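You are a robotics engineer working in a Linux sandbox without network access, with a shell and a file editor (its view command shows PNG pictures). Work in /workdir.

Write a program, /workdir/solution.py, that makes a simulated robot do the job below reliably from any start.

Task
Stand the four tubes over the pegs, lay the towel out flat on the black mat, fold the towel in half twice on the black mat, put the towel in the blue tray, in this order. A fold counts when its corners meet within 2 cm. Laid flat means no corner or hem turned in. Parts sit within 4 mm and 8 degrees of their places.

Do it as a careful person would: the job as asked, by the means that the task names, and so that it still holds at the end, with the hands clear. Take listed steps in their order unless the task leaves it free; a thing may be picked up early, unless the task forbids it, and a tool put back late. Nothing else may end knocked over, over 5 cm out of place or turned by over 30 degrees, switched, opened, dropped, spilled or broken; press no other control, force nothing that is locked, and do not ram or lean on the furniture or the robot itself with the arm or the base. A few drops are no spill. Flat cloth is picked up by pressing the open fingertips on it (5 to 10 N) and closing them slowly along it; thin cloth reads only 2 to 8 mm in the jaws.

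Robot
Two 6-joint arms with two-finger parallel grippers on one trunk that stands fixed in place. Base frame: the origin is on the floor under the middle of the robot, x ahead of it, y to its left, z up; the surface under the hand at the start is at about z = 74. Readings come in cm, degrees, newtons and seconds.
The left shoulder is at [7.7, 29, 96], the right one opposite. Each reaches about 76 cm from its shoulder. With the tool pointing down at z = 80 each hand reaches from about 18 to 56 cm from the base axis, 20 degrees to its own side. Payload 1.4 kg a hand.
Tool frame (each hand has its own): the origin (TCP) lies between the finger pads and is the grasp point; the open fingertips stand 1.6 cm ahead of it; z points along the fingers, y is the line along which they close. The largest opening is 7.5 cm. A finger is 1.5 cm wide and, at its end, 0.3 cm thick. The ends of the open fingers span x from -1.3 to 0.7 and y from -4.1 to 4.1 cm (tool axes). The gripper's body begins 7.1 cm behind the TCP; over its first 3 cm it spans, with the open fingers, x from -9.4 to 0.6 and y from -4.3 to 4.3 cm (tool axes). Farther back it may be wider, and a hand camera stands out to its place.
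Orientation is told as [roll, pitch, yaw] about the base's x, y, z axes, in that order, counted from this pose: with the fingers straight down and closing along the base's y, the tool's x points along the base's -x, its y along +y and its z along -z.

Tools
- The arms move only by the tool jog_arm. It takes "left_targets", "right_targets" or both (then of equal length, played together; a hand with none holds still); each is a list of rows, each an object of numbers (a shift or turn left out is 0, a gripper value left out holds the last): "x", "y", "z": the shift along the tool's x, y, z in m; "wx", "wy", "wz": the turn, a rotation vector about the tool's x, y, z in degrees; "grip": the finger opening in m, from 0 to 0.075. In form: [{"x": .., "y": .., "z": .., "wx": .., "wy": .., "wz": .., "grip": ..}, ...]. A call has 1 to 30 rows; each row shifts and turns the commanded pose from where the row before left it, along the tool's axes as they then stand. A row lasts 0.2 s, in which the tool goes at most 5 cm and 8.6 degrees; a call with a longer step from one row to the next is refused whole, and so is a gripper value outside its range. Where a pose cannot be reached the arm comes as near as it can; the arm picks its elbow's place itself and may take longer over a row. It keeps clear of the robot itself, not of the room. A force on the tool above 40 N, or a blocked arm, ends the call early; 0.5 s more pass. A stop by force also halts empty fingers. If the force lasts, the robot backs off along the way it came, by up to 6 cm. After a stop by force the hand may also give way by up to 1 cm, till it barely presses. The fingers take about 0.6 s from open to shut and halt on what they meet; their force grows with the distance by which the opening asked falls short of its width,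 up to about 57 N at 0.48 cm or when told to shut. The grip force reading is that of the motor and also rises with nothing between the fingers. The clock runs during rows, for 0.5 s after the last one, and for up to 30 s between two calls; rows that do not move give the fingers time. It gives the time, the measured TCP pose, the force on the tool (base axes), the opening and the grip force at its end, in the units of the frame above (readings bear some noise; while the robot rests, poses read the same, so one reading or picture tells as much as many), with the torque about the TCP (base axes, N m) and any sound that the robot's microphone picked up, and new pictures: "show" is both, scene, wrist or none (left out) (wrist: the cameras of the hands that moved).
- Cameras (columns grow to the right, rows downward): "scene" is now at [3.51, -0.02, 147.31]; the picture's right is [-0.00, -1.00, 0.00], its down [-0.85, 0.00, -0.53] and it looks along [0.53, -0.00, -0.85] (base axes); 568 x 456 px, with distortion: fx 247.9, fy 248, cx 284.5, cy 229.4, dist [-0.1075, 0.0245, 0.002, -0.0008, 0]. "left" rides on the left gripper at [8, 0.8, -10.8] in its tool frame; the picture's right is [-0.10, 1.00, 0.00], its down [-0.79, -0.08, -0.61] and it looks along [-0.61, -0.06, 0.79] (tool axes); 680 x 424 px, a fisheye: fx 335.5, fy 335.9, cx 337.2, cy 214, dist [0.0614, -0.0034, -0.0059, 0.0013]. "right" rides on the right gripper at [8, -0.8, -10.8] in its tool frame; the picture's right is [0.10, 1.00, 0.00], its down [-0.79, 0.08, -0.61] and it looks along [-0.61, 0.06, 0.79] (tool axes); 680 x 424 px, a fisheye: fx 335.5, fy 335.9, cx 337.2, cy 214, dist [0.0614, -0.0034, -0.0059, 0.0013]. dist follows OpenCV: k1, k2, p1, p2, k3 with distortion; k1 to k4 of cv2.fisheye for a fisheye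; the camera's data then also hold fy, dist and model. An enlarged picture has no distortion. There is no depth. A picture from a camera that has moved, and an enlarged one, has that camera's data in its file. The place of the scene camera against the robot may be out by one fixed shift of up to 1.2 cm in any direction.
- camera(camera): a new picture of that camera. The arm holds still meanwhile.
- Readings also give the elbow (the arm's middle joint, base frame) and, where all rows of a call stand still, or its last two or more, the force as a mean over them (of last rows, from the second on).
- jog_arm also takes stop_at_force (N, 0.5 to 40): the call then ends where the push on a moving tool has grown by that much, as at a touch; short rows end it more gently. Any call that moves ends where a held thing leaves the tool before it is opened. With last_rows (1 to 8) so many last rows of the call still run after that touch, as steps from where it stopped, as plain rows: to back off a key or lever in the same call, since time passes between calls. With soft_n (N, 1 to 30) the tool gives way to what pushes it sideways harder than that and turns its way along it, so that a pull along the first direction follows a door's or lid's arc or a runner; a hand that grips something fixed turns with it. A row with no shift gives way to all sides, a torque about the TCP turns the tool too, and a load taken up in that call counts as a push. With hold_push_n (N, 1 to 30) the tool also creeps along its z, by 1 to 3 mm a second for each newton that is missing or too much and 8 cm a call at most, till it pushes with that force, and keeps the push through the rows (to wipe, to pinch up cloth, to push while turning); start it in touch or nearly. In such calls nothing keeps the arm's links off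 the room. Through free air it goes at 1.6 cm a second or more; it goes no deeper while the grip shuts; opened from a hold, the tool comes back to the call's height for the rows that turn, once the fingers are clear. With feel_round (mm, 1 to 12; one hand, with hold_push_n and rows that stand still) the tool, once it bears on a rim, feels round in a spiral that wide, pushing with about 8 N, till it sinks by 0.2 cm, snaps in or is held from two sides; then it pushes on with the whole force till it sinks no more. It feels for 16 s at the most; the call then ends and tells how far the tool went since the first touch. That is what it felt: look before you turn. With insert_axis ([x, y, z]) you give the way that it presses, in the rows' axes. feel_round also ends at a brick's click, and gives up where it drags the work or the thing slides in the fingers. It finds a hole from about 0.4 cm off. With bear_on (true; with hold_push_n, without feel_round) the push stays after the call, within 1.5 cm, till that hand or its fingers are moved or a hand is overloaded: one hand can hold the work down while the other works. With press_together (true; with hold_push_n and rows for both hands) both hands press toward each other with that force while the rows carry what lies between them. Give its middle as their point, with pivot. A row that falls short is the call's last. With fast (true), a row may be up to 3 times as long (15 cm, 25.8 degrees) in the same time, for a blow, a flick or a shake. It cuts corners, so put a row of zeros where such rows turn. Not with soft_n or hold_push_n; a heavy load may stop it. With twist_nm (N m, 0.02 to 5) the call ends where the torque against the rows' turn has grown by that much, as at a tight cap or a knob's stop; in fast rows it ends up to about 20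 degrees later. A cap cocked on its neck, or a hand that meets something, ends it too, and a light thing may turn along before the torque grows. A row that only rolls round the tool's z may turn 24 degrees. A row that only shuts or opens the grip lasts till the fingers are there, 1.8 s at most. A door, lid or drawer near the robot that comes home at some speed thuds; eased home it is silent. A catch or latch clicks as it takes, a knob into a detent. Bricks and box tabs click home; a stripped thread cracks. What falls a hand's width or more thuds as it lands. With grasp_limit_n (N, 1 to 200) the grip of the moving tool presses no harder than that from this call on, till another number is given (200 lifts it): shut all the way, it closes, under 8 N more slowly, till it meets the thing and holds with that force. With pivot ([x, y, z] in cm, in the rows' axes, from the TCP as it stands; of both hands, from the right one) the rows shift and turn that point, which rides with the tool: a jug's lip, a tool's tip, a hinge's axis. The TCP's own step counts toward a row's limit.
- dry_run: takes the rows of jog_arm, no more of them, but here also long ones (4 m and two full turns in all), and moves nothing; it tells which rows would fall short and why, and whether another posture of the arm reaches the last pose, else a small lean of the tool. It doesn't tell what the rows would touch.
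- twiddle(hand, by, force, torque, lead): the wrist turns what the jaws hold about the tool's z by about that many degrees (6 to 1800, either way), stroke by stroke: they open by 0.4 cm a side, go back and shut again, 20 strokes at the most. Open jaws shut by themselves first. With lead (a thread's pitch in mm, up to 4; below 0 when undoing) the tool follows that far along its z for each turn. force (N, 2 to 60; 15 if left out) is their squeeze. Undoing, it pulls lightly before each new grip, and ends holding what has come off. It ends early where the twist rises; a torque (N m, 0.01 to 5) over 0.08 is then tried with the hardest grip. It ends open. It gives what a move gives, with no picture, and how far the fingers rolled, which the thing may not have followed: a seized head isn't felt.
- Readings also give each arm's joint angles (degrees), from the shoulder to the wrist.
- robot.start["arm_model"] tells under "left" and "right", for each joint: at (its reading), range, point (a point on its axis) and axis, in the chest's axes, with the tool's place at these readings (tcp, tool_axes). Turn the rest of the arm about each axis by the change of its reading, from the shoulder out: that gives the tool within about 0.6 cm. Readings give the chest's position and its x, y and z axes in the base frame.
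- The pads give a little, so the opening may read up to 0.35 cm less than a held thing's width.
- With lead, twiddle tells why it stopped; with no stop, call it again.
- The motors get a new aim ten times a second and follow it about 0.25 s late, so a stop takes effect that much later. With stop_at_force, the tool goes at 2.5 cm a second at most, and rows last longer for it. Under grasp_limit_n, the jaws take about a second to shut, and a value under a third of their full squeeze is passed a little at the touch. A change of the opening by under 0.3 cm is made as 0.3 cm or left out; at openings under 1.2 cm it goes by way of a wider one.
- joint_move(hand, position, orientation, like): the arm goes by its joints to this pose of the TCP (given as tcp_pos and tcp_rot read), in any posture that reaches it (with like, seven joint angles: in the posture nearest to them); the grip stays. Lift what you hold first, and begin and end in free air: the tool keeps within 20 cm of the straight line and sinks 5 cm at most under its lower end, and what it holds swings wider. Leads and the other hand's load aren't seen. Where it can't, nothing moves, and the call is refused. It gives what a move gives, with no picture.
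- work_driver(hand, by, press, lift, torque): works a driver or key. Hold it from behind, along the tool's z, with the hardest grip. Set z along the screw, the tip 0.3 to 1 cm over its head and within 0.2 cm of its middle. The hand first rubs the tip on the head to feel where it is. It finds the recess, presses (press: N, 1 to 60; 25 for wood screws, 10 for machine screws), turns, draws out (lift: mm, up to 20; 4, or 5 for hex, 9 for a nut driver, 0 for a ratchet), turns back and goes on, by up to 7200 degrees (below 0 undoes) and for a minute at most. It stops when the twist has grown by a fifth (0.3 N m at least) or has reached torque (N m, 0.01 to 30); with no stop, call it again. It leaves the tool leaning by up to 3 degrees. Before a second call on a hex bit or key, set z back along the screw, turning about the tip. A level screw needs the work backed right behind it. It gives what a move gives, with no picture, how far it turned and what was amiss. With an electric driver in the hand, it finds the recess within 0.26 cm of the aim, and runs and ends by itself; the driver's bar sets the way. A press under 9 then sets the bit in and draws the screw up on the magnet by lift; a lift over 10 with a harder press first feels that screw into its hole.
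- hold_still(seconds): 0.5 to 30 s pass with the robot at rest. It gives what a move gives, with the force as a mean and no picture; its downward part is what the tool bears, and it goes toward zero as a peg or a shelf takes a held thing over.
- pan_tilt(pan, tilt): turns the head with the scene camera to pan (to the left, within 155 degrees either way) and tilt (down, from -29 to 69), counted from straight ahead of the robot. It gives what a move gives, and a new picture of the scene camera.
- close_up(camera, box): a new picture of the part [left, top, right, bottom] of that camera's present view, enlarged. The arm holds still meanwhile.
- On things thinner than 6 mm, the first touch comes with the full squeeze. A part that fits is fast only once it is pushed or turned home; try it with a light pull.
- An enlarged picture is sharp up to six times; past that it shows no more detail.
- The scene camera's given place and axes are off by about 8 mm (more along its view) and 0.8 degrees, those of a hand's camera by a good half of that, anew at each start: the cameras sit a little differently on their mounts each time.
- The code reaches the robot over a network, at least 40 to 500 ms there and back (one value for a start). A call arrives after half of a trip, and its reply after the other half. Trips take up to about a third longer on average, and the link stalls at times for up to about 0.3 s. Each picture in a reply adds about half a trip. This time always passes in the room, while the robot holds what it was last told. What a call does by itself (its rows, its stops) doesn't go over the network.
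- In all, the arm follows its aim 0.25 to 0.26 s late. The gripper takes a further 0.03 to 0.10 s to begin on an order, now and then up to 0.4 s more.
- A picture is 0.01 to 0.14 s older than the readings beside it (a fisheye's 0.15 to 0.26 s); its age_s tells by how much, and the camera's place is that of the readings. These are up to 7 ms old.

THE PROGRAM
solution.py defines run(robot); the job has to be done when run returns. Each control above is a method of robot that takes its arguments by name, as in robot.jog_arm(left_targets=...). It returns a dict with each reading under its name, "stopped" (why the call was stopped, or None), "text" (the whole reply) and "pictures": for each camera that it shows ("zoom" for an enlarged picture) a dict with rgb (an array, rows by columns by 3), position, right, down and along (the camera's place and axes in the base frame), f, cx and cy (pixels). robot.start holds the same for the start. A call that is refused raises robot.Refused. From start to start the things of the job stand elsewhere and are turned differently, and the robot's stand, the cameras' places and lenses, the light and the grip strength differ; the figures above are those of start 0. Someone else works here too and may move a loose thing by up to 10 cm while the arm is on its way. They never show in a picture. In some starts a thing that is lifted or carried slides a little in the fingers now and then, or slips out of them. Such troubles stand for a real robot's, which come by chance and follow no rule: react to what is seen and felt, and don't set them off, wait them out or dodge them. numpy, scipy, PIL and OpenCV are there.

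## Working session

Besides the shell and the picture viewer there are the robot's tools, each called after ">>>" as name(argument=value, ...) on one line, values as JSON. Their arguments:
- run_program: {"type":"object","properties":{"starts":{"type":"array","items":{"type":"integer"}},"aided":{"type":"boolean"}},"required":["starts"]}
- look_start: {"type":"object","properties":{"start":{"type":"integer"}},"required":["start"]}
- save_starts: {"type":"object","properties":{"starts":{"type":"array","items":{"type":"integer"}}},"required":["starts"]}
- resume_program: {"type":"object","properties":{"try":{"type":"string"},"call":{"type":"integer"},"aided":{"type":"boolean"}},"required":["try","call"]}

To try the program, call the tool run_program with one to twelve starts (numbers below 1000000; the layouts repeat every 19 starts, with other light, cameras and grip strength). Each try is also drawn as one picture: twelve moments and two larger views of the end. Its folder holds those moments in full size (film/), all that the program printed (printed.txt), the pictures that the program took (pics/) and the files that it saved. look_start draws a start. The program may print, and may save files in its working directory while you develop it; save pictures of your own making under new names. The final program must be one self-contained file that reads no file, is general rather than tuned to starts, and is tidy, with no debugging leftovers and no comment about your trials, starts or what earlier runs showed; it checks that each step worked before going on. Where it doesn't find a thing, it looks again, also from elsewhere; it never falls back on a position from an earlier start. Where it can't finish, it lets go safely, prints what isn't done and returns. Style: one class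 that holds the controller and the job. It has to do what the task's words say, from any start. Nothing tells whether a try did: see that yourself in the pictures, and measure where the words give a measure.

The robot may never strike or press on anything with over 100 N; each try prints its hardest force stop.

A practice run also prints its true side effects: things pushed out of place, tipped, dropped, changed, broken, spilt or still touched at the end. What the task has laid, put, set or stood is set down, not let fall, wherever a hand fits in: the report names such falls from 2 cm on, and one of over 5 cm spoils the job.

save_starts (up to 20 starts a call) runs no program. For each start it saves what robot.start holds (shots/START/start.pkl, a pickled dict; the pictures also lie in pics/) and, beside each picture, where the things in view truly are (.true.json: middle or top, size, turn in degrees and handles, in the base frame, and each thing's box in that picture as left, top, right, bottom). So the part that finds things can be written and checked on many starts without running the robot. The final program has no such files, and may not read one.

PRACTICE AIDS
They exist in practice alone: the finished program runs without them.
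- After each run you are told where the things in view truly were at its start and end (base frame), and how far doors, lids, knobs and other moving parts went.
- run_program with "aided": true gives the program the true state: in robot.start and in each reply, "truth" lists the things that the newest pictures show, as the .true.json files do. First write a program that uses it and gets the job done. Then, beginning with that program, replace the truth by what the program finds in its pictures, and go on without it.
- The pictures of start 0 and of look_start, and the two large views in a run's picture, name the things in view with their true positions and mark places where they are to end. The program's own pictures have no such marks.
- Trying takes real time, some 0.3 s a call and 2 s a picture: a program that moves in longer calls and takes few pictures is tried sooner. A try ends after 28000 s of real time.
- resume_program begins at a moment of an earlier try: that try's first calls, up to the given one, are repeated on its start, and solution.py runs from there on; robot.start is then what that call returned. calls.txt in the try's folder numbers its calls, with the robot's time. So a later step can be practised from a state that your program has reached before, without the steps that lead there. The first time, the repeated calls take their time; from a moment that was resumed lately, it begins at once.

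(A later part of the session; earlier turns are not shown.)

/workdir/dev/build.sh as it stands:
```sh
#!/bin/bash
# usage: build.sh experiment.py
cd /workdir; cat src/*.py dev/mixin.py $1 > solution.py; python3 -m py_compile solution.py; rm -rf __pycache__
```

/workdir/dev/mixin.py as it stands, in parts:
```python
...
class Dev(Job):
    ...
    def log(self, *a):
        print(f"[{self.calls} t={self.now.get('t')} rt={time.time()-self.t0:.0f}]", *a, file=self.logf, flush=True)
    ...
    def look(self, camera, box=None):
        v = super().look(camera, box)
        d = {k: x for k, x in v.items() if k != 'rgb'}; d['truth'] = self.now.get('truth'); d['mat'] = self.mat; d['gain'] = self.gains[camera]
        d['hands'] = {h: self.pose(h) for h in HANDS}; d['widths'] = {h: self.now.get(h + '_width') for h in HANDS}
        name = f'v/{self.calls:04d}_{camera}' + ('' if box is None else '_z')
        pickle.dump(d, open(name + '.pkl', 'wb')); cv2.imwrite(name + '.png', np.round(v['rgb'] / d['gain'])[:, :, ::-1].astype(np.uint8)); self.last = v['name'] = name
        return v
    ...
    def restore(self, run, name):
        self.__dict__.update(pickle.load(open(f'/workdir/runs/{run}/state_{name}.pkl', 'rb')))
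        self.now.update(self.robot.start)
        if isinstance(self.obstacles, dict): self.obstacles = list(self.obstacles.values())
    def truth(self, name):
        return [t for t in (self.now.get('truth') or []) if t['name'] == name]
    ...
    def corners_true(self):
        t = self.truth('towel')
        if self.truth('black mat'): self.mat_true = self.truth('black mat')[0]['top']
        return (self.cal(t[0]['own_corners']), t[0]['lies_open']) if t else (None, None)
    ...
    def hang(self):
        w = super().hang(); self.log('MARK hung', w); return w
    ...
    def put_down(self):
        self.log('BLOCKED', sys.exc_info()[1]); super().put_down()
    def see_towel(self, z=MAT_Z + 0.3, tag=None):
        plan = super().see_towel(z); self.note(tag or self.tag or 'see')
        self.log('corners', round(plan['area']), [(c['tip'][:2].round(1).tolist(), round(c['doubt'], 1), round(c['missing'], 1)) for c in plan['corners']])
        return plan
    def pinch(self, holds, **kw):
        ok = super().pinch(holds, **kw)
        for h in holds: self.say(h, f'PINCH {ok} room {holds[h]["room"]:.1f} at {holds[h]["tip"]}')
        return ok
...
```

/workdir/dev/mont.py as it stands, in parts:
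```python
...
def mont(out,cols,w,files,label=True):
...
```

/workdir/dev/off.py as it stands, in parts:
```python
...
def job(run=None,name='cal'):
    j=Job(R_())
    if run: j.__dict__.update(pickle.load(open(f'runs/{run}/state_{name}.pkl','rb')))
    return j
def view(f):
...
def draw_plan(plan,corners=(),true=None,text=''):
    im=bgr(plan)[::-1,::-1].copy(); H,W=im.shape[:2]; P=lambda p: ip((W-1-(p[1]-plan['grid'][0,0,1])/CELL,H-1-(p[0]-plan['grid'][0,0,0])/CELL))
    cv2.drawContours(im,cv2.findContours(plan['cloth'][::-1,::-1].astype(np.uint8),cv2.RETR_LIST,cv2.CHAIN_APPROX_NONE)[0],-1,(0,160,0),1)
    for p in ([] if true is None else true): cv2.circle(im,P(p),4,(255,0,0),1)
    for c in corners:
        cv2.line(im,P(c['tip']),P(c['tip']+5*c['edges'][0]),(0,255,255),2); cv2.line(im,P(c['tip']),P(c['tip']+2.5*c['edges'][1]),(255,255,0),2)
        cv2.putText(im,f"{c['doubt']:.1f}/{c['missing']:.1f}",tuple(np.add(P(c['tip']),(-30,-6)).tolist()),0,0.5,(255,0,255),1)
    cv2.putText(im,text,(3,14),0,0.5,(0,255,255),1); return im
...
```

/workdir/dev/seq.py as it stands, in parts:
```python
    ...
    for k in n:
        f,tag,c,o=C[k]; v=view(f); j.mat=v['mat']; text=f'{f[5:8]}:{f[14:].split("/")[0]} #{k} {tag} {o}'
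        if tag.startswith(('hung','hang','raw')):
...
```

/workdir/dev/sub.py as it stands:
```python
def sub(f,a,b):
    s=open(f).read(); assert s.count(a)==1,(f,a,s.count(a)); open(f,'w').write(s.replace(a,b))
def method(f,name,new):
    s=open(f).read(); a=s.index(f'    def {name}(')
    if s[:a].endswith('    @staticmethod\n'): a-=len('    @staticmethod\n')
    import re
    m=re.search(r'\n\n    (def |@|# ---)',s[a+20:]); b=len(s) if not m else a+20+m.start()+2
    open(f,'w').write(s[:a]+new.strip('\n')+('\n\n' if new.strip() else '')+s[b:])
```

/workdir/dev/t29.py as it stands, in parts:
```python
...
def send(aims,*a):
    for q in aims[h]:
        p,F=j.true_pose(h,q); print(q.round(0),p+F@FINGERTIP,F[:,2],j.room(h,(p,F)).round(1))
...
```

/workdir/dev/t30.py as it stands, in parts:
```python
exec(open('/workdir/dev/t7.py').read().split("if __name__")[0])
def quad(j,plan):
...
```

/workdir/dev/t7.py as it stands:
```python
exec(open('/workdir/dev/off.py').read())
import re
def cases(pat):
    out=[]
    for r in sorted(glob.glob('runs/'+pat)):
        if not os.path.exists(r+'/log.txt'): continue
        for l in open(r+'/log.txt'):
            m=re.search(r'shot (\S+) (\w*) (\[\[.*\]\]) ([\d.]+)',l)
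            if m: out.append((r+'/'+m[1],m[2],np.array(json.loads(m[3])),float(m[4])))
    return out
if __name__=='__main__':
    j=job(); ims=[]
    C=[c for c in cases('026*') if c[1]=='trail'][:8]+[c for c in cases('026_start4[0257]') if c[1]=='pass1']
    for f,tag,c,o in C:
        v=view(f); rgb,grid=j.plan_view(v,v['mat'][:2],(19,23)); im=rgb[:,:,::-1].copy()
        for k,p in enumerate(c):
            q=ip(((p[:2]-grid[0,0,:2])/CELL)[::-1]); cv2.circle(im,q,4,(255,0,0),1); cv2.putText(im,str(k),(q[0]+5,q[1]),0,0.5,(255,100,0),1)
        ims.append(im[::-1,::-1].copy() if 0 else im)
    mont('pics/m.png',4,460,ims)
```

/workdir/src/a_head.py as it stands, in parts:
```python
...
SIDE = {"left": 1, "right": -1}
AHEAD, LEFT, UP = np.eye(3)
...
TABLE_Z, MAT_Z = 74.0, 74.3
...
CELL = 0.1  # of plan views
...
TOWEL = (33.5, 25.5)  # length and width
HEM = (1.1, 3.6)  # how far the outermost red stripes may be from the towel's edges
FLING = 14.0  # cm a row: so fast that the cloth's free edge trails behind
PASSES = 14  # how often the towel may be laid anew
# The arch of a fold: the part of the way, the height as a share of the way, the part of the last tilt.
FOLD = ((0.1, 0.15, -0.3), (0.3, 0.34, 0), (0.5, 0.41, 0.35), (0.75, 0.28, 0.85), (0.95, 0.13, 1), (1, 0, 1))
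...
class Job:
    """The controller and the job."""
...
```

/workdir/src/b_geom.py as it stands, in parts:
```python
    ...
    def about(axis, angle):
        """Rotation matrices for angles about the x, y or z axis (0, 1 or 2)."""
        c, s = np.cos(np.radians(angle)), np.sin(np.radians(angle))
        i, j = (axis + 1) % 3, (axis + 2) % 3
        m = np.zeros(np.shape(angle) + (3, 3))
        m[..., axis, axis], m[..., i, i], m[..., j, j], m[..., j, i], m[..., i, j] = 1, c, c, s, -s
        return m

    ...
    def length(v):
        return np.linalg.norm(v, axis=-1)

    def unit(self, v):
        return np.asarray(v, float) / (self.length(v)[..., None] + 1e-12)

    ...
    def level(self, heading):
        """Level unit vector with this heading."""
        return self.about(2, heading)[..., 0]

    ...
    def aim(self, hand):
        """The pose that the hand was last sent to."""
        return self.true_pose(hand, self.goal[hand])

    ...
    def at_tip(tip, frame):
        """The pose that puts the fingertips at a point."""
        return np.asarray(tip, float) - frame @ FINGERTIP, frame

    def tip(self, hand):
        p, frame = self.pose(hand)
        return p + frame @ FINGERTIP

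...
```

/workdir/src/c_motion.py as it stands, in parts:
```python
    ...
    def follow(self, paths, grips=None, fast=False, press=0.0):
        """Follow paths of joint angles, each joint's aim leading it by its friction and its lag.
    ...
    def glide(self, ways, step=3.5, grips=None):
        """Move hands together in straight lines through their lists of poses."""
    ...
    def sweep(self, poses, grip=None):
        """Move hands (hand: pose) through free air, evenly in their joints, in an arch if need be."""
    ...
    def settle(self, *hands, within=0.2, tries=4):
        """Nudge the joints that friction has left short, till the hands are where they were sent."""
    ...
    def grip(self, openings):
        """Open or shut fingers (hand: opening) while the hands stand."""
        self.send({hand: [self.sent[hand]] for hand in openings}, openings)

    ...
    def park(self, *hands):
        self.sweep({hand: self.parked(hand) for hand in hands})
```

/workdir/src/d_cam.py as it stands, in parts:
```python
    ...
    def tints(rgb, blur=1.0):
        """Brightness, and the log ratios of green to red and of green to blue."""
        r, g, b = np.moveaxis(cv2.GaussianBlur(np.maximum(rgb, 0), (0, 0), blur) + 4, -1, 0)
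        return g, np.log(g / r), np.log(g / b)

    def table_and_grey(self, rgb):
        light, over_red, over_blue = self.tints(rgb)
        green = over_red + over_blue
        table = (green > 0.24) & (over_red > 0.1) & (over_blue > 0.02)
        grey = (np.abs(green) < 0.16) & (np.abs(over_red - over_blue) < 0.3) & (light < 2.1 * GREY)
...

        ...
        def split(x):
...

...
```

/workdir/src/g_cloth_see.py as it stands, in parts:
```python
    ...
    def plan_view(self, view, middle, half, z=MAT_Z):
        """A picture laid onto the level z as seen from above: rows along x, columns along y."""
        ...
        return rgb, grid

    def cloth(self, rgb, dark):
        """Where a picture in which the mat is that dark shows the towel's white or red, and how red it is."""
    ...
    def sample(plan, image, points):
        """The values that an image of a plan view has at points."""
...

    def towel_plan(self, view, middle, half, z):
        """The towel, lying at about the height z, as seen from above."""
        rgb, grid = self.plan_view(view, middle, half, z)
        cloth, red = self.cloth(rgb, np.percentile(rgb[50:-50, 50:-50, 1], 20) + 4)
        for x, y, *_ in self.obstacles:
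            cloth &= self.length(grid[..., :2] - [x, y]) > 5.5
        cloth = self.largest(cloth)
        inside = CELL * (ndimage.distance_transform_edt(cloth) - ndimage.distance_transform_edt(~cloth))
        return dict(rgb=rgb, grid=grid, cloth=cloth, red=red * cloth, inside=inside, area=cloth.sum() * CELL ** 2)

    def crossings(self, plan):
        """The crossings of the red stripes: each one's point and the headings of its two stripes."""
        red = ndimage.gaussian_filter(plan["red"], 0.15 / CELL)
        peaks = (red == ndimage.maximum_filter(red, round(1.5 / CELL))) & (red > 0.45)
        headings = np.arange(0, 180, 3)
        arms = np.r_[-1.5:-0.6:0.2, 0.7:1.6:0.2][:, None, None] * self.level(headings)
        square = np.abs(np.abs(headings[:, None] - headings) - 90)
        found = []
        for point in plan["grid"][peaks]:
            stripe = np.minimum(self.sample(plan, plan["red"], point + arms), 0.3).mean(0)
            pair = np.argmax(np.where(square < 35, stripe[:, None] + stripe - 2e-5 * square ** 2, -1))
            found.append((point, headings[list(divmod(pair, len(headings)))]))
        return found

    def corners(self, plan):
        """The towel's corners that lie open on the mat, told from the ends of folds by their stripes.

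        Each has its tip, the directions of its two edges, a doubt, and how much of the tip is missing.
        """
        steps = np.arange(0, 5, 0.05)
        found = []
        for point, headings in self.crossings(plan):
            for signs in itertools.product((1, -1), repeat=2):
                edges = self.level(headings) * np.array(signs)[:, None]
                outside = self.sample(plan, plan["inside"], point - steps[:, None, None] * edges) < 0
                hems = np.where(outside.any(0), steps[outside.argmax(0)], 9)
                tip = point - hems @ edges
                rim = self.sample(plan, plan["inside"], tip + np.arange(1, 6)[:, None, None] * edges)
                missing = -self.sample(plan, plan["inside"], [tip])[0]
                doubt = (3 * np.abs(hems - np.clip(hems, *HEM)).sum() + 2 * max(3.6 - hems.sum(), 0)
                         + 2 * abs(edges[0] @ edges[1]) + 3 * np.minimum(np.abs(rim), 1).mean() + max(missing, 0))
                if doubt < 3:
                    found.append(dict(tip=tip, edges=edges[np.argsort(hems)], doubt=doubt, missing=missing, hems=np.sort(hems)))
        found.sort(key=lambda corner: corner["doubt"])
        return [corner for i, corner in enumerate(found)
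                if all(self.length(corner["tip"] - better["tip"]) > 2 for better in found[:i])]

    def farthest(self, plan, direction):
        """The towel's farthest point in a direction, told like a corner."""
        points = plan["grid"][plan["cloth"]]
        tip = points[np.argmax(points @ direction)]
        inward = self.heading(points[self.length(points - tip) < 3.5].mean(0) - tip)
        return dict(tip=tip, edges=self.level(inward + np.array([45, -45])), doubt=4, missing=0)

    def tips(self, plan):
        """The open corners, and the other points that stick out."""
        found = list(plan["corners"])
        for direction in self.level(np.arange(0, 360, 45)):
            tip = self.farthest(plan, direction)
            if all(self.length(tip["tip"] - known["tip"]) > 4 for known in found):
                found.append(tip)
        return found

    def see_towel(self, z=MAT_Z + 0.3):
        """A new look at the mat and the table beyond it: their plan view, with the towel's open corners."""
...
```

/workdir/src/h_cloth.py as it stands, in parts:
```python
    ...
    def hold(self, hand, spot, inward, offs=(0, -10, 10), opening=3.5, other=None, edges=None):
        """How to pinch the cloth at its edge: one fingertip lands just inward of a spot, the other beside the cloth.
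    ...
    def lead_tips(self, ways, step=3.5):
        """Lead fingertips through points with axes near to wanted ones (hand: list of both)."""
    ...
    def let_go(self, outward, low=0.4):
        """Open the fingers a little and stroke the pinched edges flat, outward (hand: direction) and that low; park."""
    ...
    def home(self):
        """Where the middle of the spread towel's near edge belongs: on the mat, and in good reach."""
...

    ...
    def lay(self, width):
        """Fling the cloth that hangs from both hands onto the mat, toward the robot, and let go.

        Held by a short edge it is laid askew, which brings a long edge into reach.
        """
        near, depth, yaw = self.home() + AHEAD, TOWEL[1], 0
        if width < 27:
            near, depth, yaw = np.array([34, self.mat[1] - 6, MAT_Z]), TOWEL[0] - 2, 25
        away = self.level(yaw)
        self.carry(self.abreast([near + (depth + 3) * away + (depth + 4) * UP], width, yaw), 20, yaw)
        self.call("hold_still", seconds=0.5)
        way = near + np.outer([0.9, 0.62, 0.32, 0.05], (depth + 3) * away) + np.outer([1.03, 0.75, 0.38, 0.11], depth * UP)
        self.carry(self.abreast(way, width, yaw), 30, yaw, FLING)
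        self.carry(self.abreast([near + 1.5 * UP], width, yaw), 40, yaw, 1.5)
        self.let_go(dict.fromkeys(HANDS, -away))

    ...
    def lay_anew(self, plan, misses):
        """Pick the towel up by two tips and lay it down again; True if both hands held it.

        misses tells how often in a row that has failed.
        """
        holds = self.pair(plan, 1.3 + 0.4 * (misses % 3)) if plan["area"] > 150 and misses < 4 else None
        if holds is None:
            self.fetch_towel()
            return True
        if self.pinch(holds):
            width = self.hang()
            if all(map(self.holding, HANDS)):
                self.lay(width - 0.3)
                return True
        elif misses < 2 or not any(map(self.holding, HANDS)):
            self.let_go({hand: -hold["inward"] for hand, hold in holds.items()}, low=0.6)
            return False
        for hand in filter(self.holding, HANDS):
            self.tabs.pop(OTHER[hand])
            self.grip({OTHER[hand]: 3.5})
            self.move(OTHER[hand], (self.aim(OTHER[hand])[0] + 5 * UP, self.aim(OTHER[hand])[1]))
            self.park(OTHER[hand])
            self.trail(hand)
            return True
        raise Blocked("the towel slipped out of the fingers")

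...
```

View /workdir/pics/m.png

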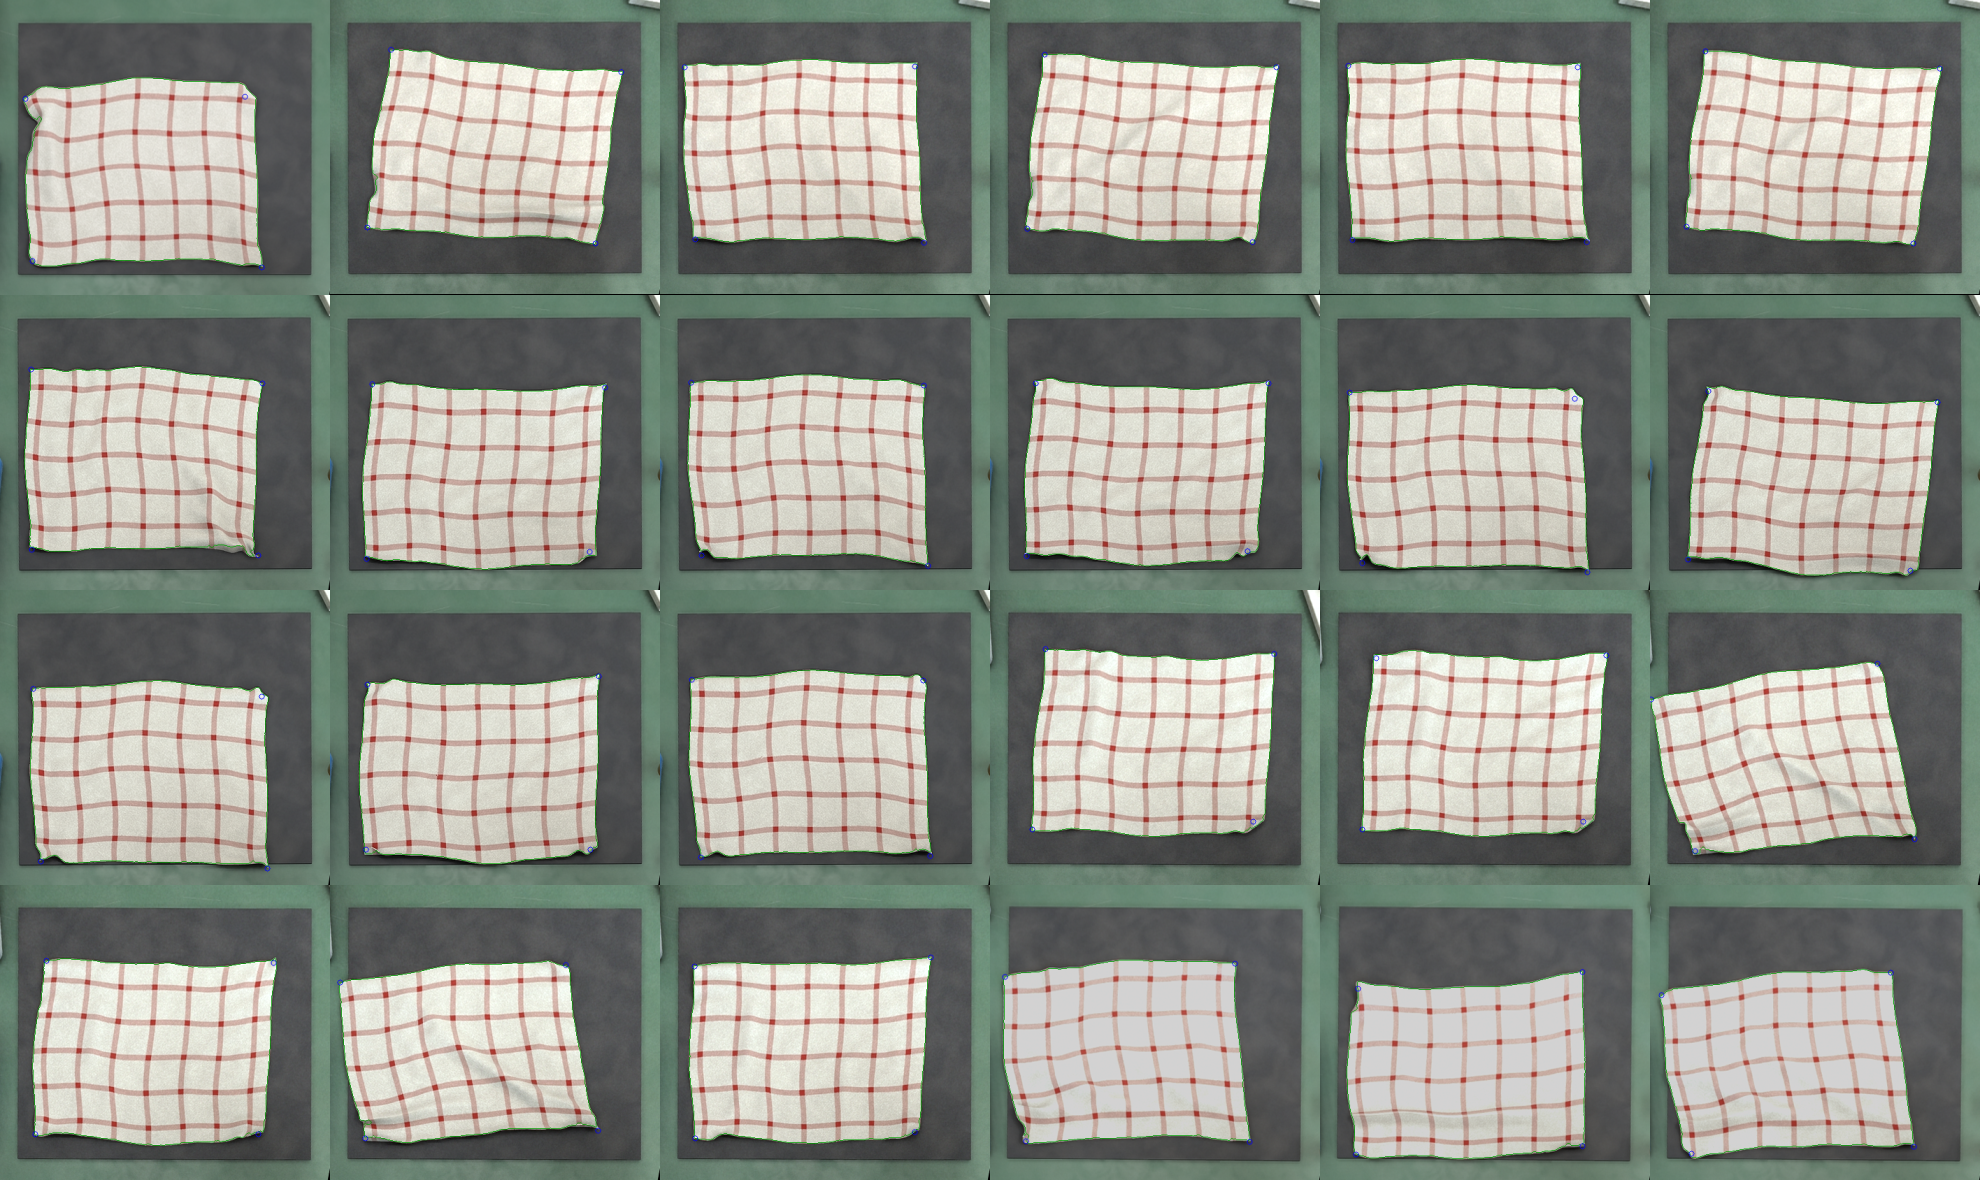

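View /workdir/pics/m2.png

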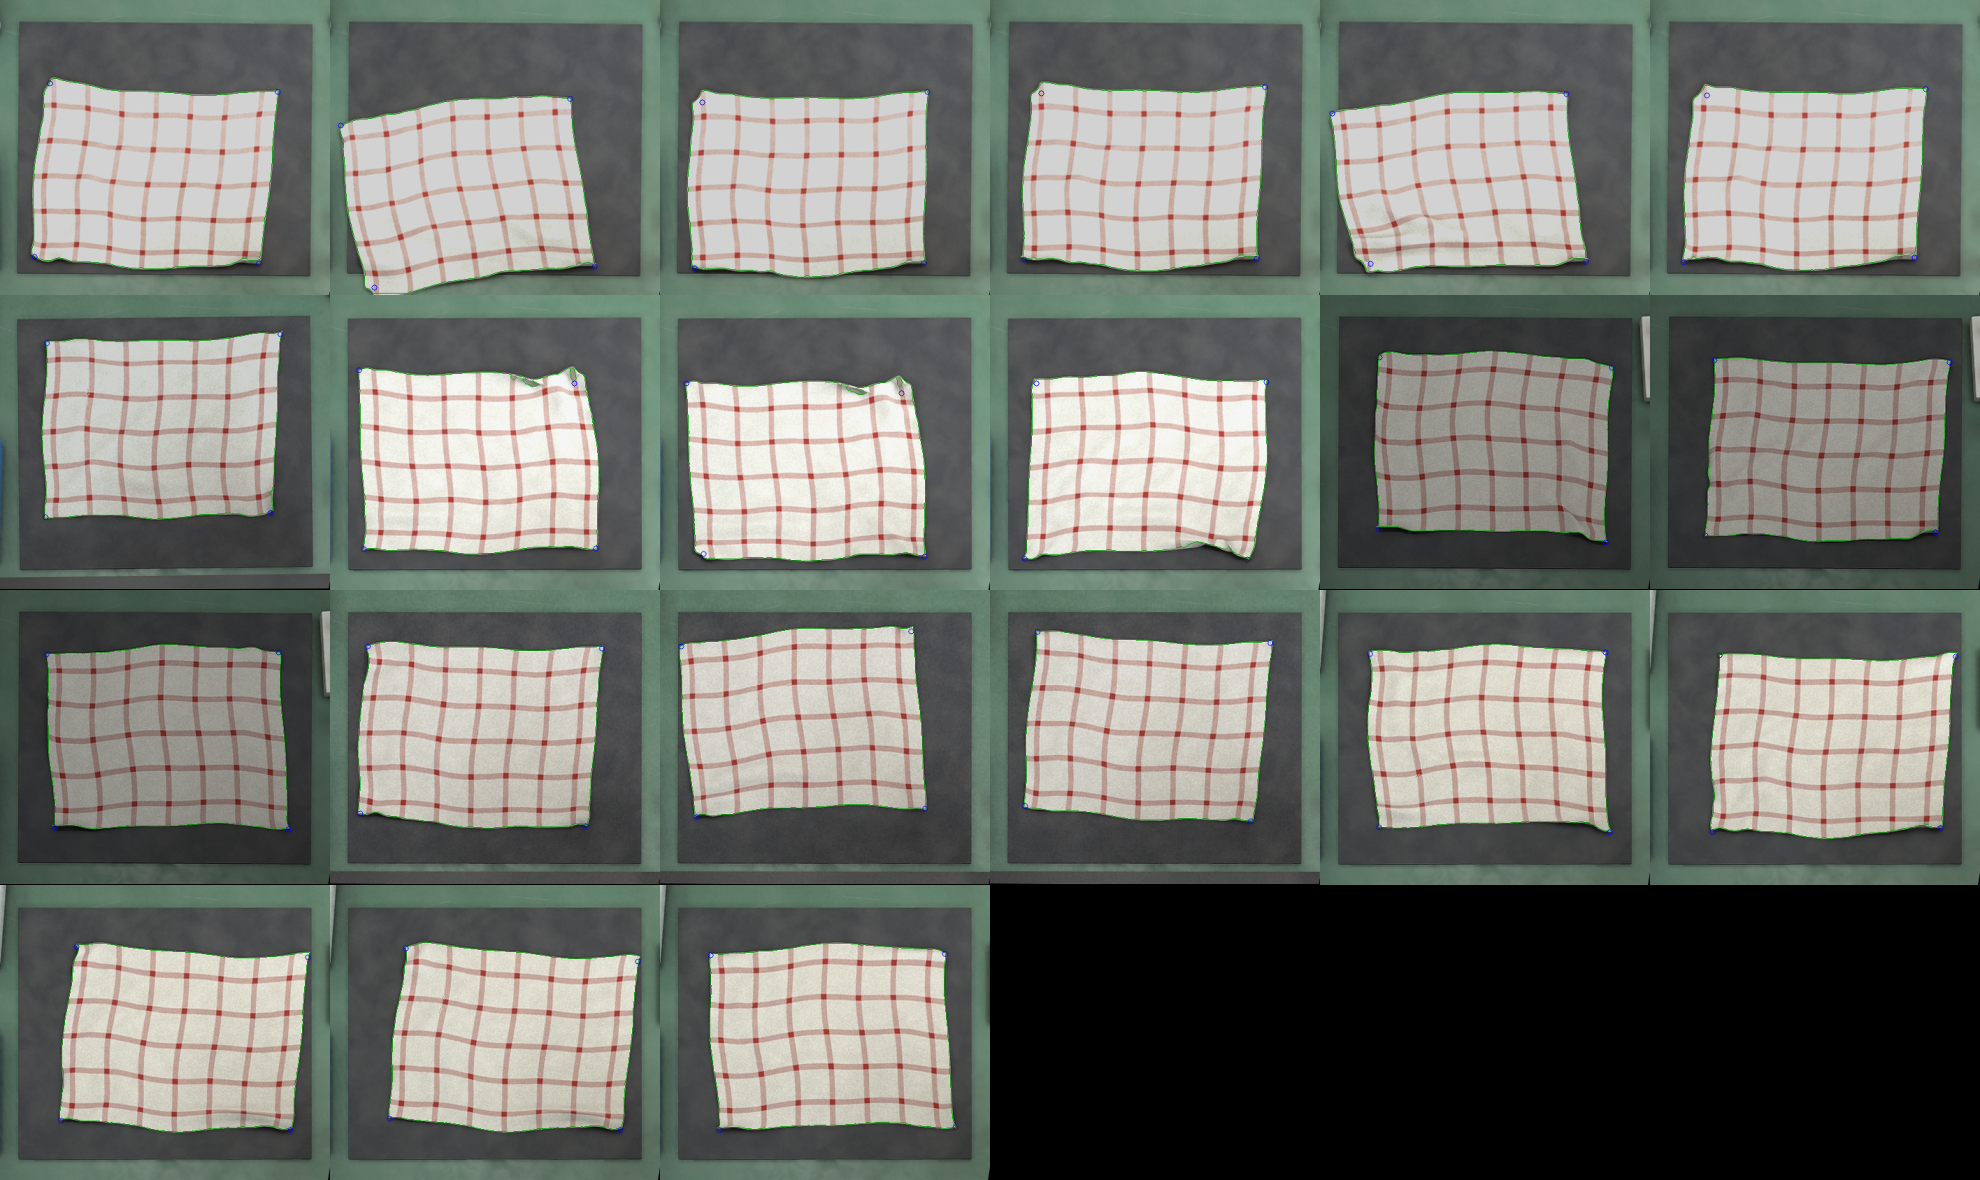

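```bash
cd /workdir && cp -r src src_bak_0545 && python3 - <<'E'
import sys; sys.path.insert(0,'dev')
from sub import *
f='src/h_cloth.py'
method(f,'pinch','''
    def pinch(self, holds, force=10.0):
        """Press the open fingertips down and close them slowly along the cloth."""
        def above(height):
            return {hand: self.at_tip(hold["tip"] + height * UP, hold["frame"]) for hand, hold in holds.items()}

        widest = max(hold["opening"] for hold in holds.values())
        self.sweep(above(7), grip=widest)
        self.glide({hand: [pose] for hand, pose in above(1.4).items()}, step=2.5)
        self.settle(*holds, within=0.25, tries=3)
        self.glide({hand: [pose] for hand, pose in above(0).items()}, step=0.7)
        self.follow({hand: [self.goal[hand]] for hand in holds}, press=force)
        openings = np.r_[np.arange(widest - 0.33, 0.8, -0.33), 0, 0]
        try:
            self.send({hand: [self.sent[hand]] * len(openings) for hand in holds}, dict.fromkeys(holds, openings))
        except Blocked:  # cloth that shifts between the closing fingers is taken for lost
            self.grip(dict.fromkeys(holds, 0))
        self.tabs.update({hand: hold["tab"] for hand, hold in holds.items()})

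    def lift(self, holds, height=2.0):
        """Lift what was pinched a little; True if all hands then hold cloth."""
        self.glide({hand: [self.at_tip(self.tip(hand) + height * UP, hold["frame"])] for hand, hold in holds.items()}, step=1.5)
        return all(map(self.holding, holds))
''')
sub(f,'''        if self.pinch(holds):
            width = self.hang()''','''        self.pinch(holds)
        if self.lift(holds):
            width = self.hang()''')
sub(f,"near, depth, yaw = self.home() + AHEAD, TOWEL[1], 0","near, depth, yaw = self.home() + 2.8 * AHEAD, TOWEL[1], 0")
sub('dev/mixin.py','''    def pinch(self, holds, **kw):
        ok = super().pinch(holds, **kw)''','''    def lift(self, holds, *a):
        ok = super().lift(holds, *a)''')
E
cat > dev/e44.py <<'E'
def release(j,style,outward):
    low=0.4
    if style=='A': return Job.let_go(j,outward)
    if style=='B': return Job.let_go(j,{h:j.unit(o+0.7*SIDE[h]*LEFT) for h,o in outward.items()})
    if style=='C': return Job.let_go(j,{h:j.unit(o+0.5*SIDE[h]*LEFT) for h,o in outward.items()},0.0)
    if style in 'DE':
        # lower, open wide while moving outward so that the inner finger stays
        P={h:np.r_[j.tip(h)[:2],MAT_Z] for h in outward}; j.grip(dict.fromkeys(outward,1.2)); 
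        for h in outward: j.tabs.pop(h)
        F={h:j.aim(h)[1] for h in outward}
        if style=='D':
            j.lead_tips({h:[(P[h]+6*UP-outward[h],F[h])] for h in outward}); j.park(*outward)
def main(j):
    j.restore('065_start45','flat'); styles={108:'ABCDABCD'}[j.run_no]
    for s in styles:
        plan=j.see_towel(); j.let_go=lambda o,low=0.4,s=s:release(j,s,o)
        try: j.lay_anew(plan,0)
        except Blocked as e: j.put_down()
        j.look('scene'); C,o=j.corners_true(); C=C[np.argsort(C[:,0])]; N=C[:2][np.argsort(-C[:2,1])]; Fa=C[2:][np.argsort(-C[2:,1])]
        j.log('TR',s,o,'near',N.round(1).tolist(),'far',Fa.round(1).tolist())
    j.see_towel()
E
bash dev/build.sh dev/e44.py
```

```text
(no output)
```

>>> resume_program(try="065_start45", call=205, aided=true)

```text
start 45: the program ran to its end; ended at 731 s after 182 calls; force stops 0; side effects: none; picture: runs/108_start45/film.png
truly, at the start (base frame, cm): peg drainer middle [55.0, -24.6, 76.5], turned -86.0 degrees; rinsed tube middle [61.5, -34.4, 77.3], turned -159.0 degrees; rinsed tube middle [44.9, -22.8, 77.3], turned 165.0 degrees; rinsed tube middle [37.8, -25.8, 77.3], turned -52.0 degrees; rinsed tube middle [35.7, -33.3, 77.3], turned -124.0 degrees; towel middle [55.4, 40.7, 75.9], its own corners [[50.9, 46.1, 77.2], [50.3, 31.8, 74.5], [63.6, 32.1, 74.5], [62.6, 49.1, 74.8]], 30% lying open; black mat top [43.0, 3.5, 74.3], turned -90.0 degrees; tray top [33.5, 39.2, 74.4], turned -93.0 degrees; blue tray middle [33.5, 39.2, 75.1], turned -93.0 degrees; low tub middle [55.8, 40.6, 76.0], turned -88.0 degrees
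truly, at the end (base frame, cm): peg drainer middle [55.0, -24.6, 76.5], turned -86.0 degrees; rinsed tube middle [61.5, -34.4, 77.3], turned -159.0 degrees; rinsed tube middle [44.9, -22.8, 77.3], turned 165.0 degrees; rinsed tube middle [37.8, -25.8, 77.3], turned -52.0 degrees; rinsed tube middle [35.7, -33.3, 77.3], turned -124.0 degrees; towel middle [44.2, 3.1, 74.5], its own corners [[31.5, -14.4, 75.1], [32.1, 19.2, 75.7], [56.2, 20.4, 74.4], [56.5, -13.0, 74.4]], 100% lying open; black mat top [43.0, 3.5, 74.3], turned -90.0 degrees; tray top [33.5, 39.2, 74.4], turned -93.0 degrees; blue tray middle [33.5, 39.2, 75.1], turned -93.0 degrees; low tub middle [55.8, 40.6, 76.0], turned -88.0 degrees
```

```bash
cd /workdir && grep "TR\|corners\|PINCH\|CRASH\|BLOCK\|ODD" runs/108*/log.txt | cut -c1-190 | sed 's/np.float64//g; s/, /,/g' | grep -v PINCH; grep -o " w [0-9.]* g" runs/108*/log.txt | tr -d '\n'; cat > dev/plans.py <<'E'
exec(open('/workdir/dev/t7.py').read().split("if __name__")[0])
# plans.py pattern cols width [tag regex] : plan views of logged shots
ims=[]
for f,tag,c,o in cases(sys.argv[1]):
    if len(sys.argv)>4 and not re.fullmatch(sys.argv[4],tag): continue
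    v=view(f); j=job(); j.mat=v['mat']
    plan=j.towel_plan(v,j.mat[:2]+[3,0],j.mat[3:]+[6,2.5],MAT_Z+0.3)
    im=draw_plan(plan,[],c if c.size else None)[60:].copy(); cv2.putText(im,f.split('/')[1][:3]+'/'+f.split('/')[1][9:]+f' {tag} {o}',(3,16),0,0.6,(0,255,255),1); ims.append(im)
mont('pics/m.png',int(sys.argv[2]),int(sys.argv[3]),ims)
E
python3 dev/plans.py '108*' 5 380
```

```text
[206 t=358.7 rt=1] corners 854 [([29.5,18.6],(0.5),(-0.1)),([54.2,19.7],(0.6),(0.1)),([28.8,-14.7],(0.7),(0.2)),([54.4
[228 t=408.9 rt=63] TR A 1.0 near [[31.5,18.7,75.3],[32.0,-14.3,75.6]] far [[56.5,17.3,74.4],[55.7,-16.4,74.7]]
[229 t=408.9 rt=63] corners 850 [([56.7,17.4],(0.3),(0.2)),([56.4,-15.9],(0.7),(0.3)),([32.0,18.9],(1.5),(-0.0)),([31.
[237 t=423.3 rt=76] ODD jog_arm {'stopped': 'stopped in row 6 (left hand): the held thing left the tool; the commanded pose is now the measured one','stopped in row 6 (left hand)': 'the hel
[254 t=458.0 rt=138] TR B 0.97 near [[30.5,18.7,75.7],[28.3,-14.6,75.5]] far [[54.5,18.7,74.4],[53.0,-14.4,74.4]]
[255 t=458.0 rt=139] corners 835 [([54.8,18.8],(0.7),(0.3)),([53.0,-14.7],(0.7),(0.2)),([28.7,-14.6],(0.8),(0.1)),([30
[276 t=504.2 rt=239] TR C 0.99 near [[31.8,18.5,75.3],[31.6,-13.9,75.4]] far [[55.4,17.8,74.4],[55.2,-16.0,75.0]]
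[277 t=504.2 rt=240] corners 849 [([55.5,17.8],(0.3),(0.1)),([56.0,-15.8],(0.9),(0.2)),([30.6,-14.5],(1.3),(0.4)),([30
[298 t=552.1 rt=334] TR D 0.99 near [[30.7,18.4,75.7],[30.2,-15.1,75.1]] far [[54.6,19.7,74.4],[55.1,-13.8,74.4]]
[299 t=552.1 rt=334] corners 848 [([55.3,-14.1],(0.8),(0.4)),([29.8,-14.7],(0.9),(0.4)),([55.1,19.8],(0.9),(0.5)),([31
[319 t=597.5 rt=397] TR A 1.0 near [[31.3,18.7,75.6],[31.3,-14.6,75.7]] far [[55.7,17.8,74.4],[55.7,-16.1,74.7]]
[320 t=597.5 rt=398] corners 850 [([55.8,17.9],(0.5),(0.2)),([56.4,-15.6],(0.9),(0.3)),([30.9,-14.9],(1.4),(0.7)),([31
[342 t=648.7 rt=460] TR B 1.0 near [[30.2,18.2,75.7],[29.8,-15.2,75.2]] far [[54.4,19.6,74.4],[54.8,-14.0,74.4]]
[343 t=648.7 rt=461] corners 851 [([30.2,-15.3],(0.4),(0.0)),([54.6,19.6],(0.5),(0.2)),([55.2,-14.2],(1.0),(0.4)),([30
[364 t=691.5 rt=532] TR C 0.99 near [[30.7,18.3,75.5],[31.3,-14.5,75.7]] far [[55.2,17.2,74.4],[54.8,-16.7,74.5]]
[365 t=691.5 rt=533] corners 838 [([55.4,17.3],(0.4),(0.2)),([55.2,-16.6],(0.6),(0.2)),([30.5,18.1],(2.7),(0.4))]
[386 t=730.8 rt=594] TR D 1.0 near [[31.4,18.6,75.7],[30.7,-15.0,75.1]] far [[55.5,19.7,74.4],[55.7,-13.8,74.4]]
[387 t=730.8 rt=595] corners 853 [([55.6,19.7],(0.5),(0.1)),([55.6,-14.0],(0.7),(0.2)),([30.3,-14.7],(1.1),(0.5)),([31
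 w 0.26 g w 0.24 g w 0.2 g w 0.2 g w 0.2 g w 0.2 g w 0.24 g w 0.24 g w 0.2 g w 0.18 g w 0.24 g w 0.2 g w 0.2 g w 0.2 g w 0.2 g w 0.18 g
```

View /workdir/pics/m.png

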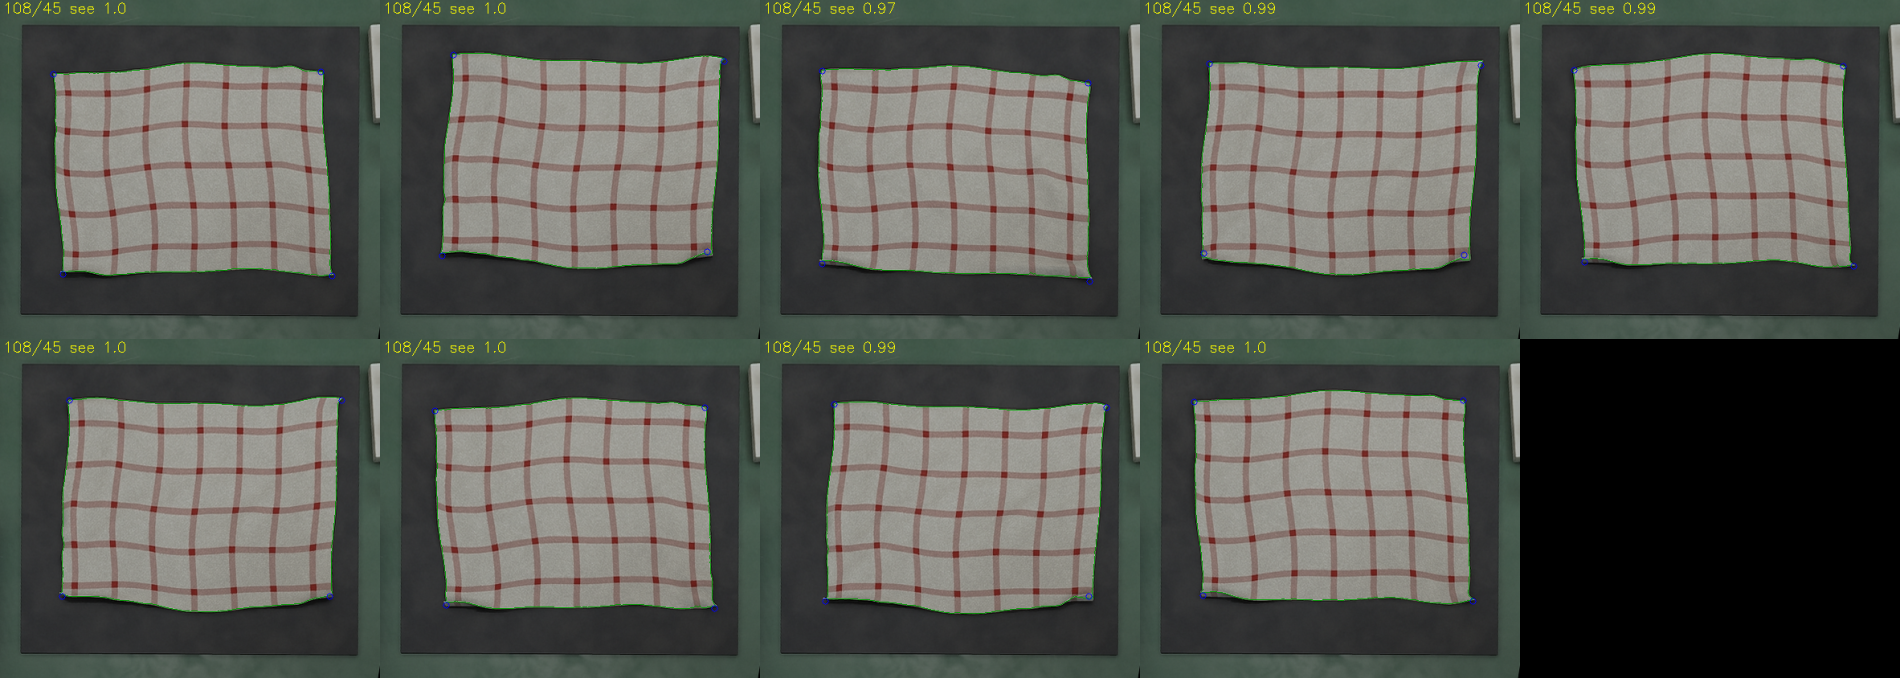

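```bash
cd /workdir && python3 - <<'E'
import sys; sys.path.insert(0,'dev')
from sub import *
f='src/a_head.py'
sub(f,'''HEM = (1.1, 3.6)  # how far the outermost red stripes may be from the towel's edges
''','''HEM = (1.1, 3.6)  # how far the outermost red stripes may be from the towel's edges
CHECK = 5.0  # from stripe to stripe
TRAY, TRAY_FLOOR, TRAY_RIM = np.array([9.0, 11.0]), 74.4, 76.2  # half its width and length, and its heights
''')
sub(f,'PASSES = 14 ','PASSES = 24 ')
f='src/g_cloth_see.py'
method(f,'crossings','''
    def crossings(self, plan):
        """The crossings of the red stripes: each one's point and the directions of its two stripes."""
        red = ndimage.gaussian_filter(plan["red"], 0.15 / CELL)
        peaks = (red == ndimage.maximum_filter(red, round(1.5 / CELL))) & (red > 0.45)
        headings = np.arange(0, 180, 3)
        arms = np.r_[-1.5:-0.6:0.2, 0.7:1.6:0.2][:, None, None] * self.level(headings)
        square = np.abs(np.abs(headings[:, None] - headings) - 90)
        found = []
        for point in plan["grid"][peaks]:
            stripe = np.minimum(self.sample(plan, plan["red"], point + arms), 0.3).mean(0)
            pair = np.argmax(np.where(square < 35, stripe[:, None] + stripe - 2e-5 * square ** 2, -1))
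            found.append((point, self.level(headings[list(divmod(pair, len(headings)))])))
        return found

    def hems(self, plan, point, directions):
        """How far the cloth goes on from a point in some directions; 9 where that is more than a check."""
        steps = np.arange(0, CHECK, 0.05)
        outside = self.sample(plan, plan["inside"], point + steps[:, None, None] * directions) < 0
        return np.where(outside.any(0), steps[outside.argmax(0)], 9)
''')
method(f,'corners','''
    def corners(self, plan):
        """The towel's corners that lie open on the mat, told from the ends of folds by their stripes.

        Each has its tip, the directions of its two edges, a doubt, and how much of the tip is missing.
        """
        found = []
        for (point, stripes), signs in itertools.product(plan["crossings"], itertools.product((1, -1), repeat=2)):
            edges = stripes * np.array(signs)[:, None]
            hems = self.hems(plan, point, -edges)
            tip = point - hems @ edges
            rim = self.sample(plan, plan["inside"], tip + np.arange(1, 6)[:, None, None] * edges)
            missing = -self.sample(plan, plan["inside"], [tip])[0]
            doubt = (3 * np.abs(hems - np.clip(hems, *HEM)).sum() + 2 * max(3.6 - hems.sum(), 0)
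                     + 2 * abs(edges[0] @ edges[1]) + 3 * np.minimum(np.abs(rim), 1).mean() + max(missing, 0))
            if doubt < 3:
                found.append(dict(tip=tip, edges=edges, doubt=doubt, missing=missing))
        found.sort(key=lambda corner: corner["doubt"])
        return [corner for i, corner in enumerate(found)
                if all(self.length(corner["tip"] - better["tip"]) > 2 for better in found[:i])]

    def margins(self, plan):
        """How far the outermost stripes of the flat towel are from its near, far, left and right edge."""
        hems = np.array([self.hems(plan, point, np.array([-AHEAD, AHEAD, LEFT, -LEFT])) for point, _ in plan["crossings"]])
        return [np.median(side[side < HEM[1] + 0.6]) for side in hems.T]

    def top_corner(self, plan, outward, margins):
        """Where a corner of the uppermost layer would lie if it were pressed flat; None if that is not seen.

        outward are two directions out over its edges, margins those of these edges.  The second
        crossing inward tells which layer is uppermost; the first, if it is seen, gives the place.
        """
        firsts, seconds = [], []
        for point, stripes in plan["crossings"]:
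            along = outward @ stripes.T
            ways = (stripes[None] * np.sign(along)[..., None])[[0, 1], np.abs(along).argmax(1)]
            ways = self.unit(ways + outward)
            firsts.append(point + margins @ ways)
            seconds.append(point + np.add(margins, CHECK) @ ways)
        seconds = [tip for tip in seconds if self.sample(plan, plan["inside"], [tip])[0] > -2]
        if not seconds:
            return None
        guess = max(seconds, key=lambda tip: tip @ outward.sum(0))
        tip = min(firsts, key=lambda tip: self.length(tip - guess))
        return (tip if self.length(tip - guess) < 1.8 else guess) * [1, 1, 0] + MAT_Z * UP
''')
sub(f,'''        return dict(rgb=rgb, grid=grid, cloth=cloth, red=red * cloth, inside=inside, area=cloth.sum() * CELL ** 2)
''','''        plan = dict(rgb=rgb, grid=grid, cloth=cloth, red=red * cloth, inside=inside, area=cloth.sum() * CELL ** 2)
        return dict(plan, crossings=self.crossings(plan))
''')
s=open(f).read()+'''
    def fit_tray(self, view):
        """The tray's middle and the direction of its length, if enough of its blue is seen against the table's green."""
        rgb, grid = (image[::3, ::3] for image in self.plan_view(view, (45, self.mat[1] + 5), (35, 55), (TABLE_Z + TRAY_RIM) / 2))
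        blue = self.tints(rgb)[2] < -0.25
        signs = blue.astype(np.float32) - self.table_and_grey(rgb)[0]
        patch, fits = np.stack(np.meshgrid(*[np.arange(-18, 18.1, 3 * CELL)] * 2, indexing="ij"), -1), []
        for heading in range(0, 180, 2):
            out = (np.abs(patch @ self.about(2, heading)[:2, :2]) - TRAY[::-1] - 0.3).max(-1)
            score = cv2.filter2D(signs, -1, np.where(out < 0, 1.0, -1.0 * (out < 1.5)), borderType=cv2.BORDER_CONSTANT)
            fits.append((score.max(), heading, grid.reshape(-1, 3)[score.argmax()]))
        score, heading, middle = max(fits, key=lambda fit: fit[0])
        return score * (3 * CELL) ** 2, np.r_[middle[:2], TRAY_FLOOR], self.level(heading), rgb, signs
'''
open(f,'w').write(s)
E
cat > dev/t31.py <<'E'
exec(open('/workdir/dev/t7.py').read().split("if __name__")[0])
import time
ims=[]
for r in sorted(glob.glob('runs/065_*')):
    j=job(r[5:]); T=truth(int(r.split('start')[1])); t=T['blue tray'][0]; m=np.array(T['black mat'][0]['top']); c=np.array(t['centre'])-m+[*j.mat[:2],MAT_Z]
    v=j.overview; t0=time.time(); s,p,d,rgb,signs=j.fit_tray(v); l,a,b=j.tints(rgb); 
    print(r[-7:],round(s),(p-c)[:2].round(1),round(j.heading(d)-t['yaw']-180),'blue',np.percentile(b[b<-0.15],(10,50,90)),round(time.time()-t0,1))
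    ims.append(np.vstack([np.clip(rgb[::-1,::-1,::-1],0,255).astype(np.uint8),np.dstack([(signs[::-1,::-1]*127+127).astype(np.uint8)]*3)]))
mont('pics/m.png',5,366,ims)
E
python3 dev/t31.py
```

```text
start38 340 [ 0.5 -0.1] 0 blue [-0.41 -0.39 -0.25] 0.5
start39 389 [0.2 0.3] -2 blue [-0.4  -0.38 -0.26] 0.4
start40 335 [0.2 0. ] 0 blue [-0.42 -0.39 -0.26] 0.4
start41 288 [ 0.4 -0.1] 0 blue [-0.41 -0.38 -0.23] 0.4
start42 342 [1.  0.2] -3 blue [-0.43 -0.37 -0.25] 0.4
start43 363 [-0.4  0.5] 1 blue [-0.4  -0.38 -0.26] 0.4
start44 350 [ 0.4 -0.1] 0 blue [-0.41 -0.39 -0.25] 0.4
start45 218 [0.  0.1] 1 blue [-0.38 -0.35 -0.21] 0.4
start46 342 [0.3 0.2] 0 blue [-0.4  -0.37 -0.25] 0.4
start47 237 [ 0.4 -0.2] 0 blue [-0.4  -0.36 -0.21] 0.4
```

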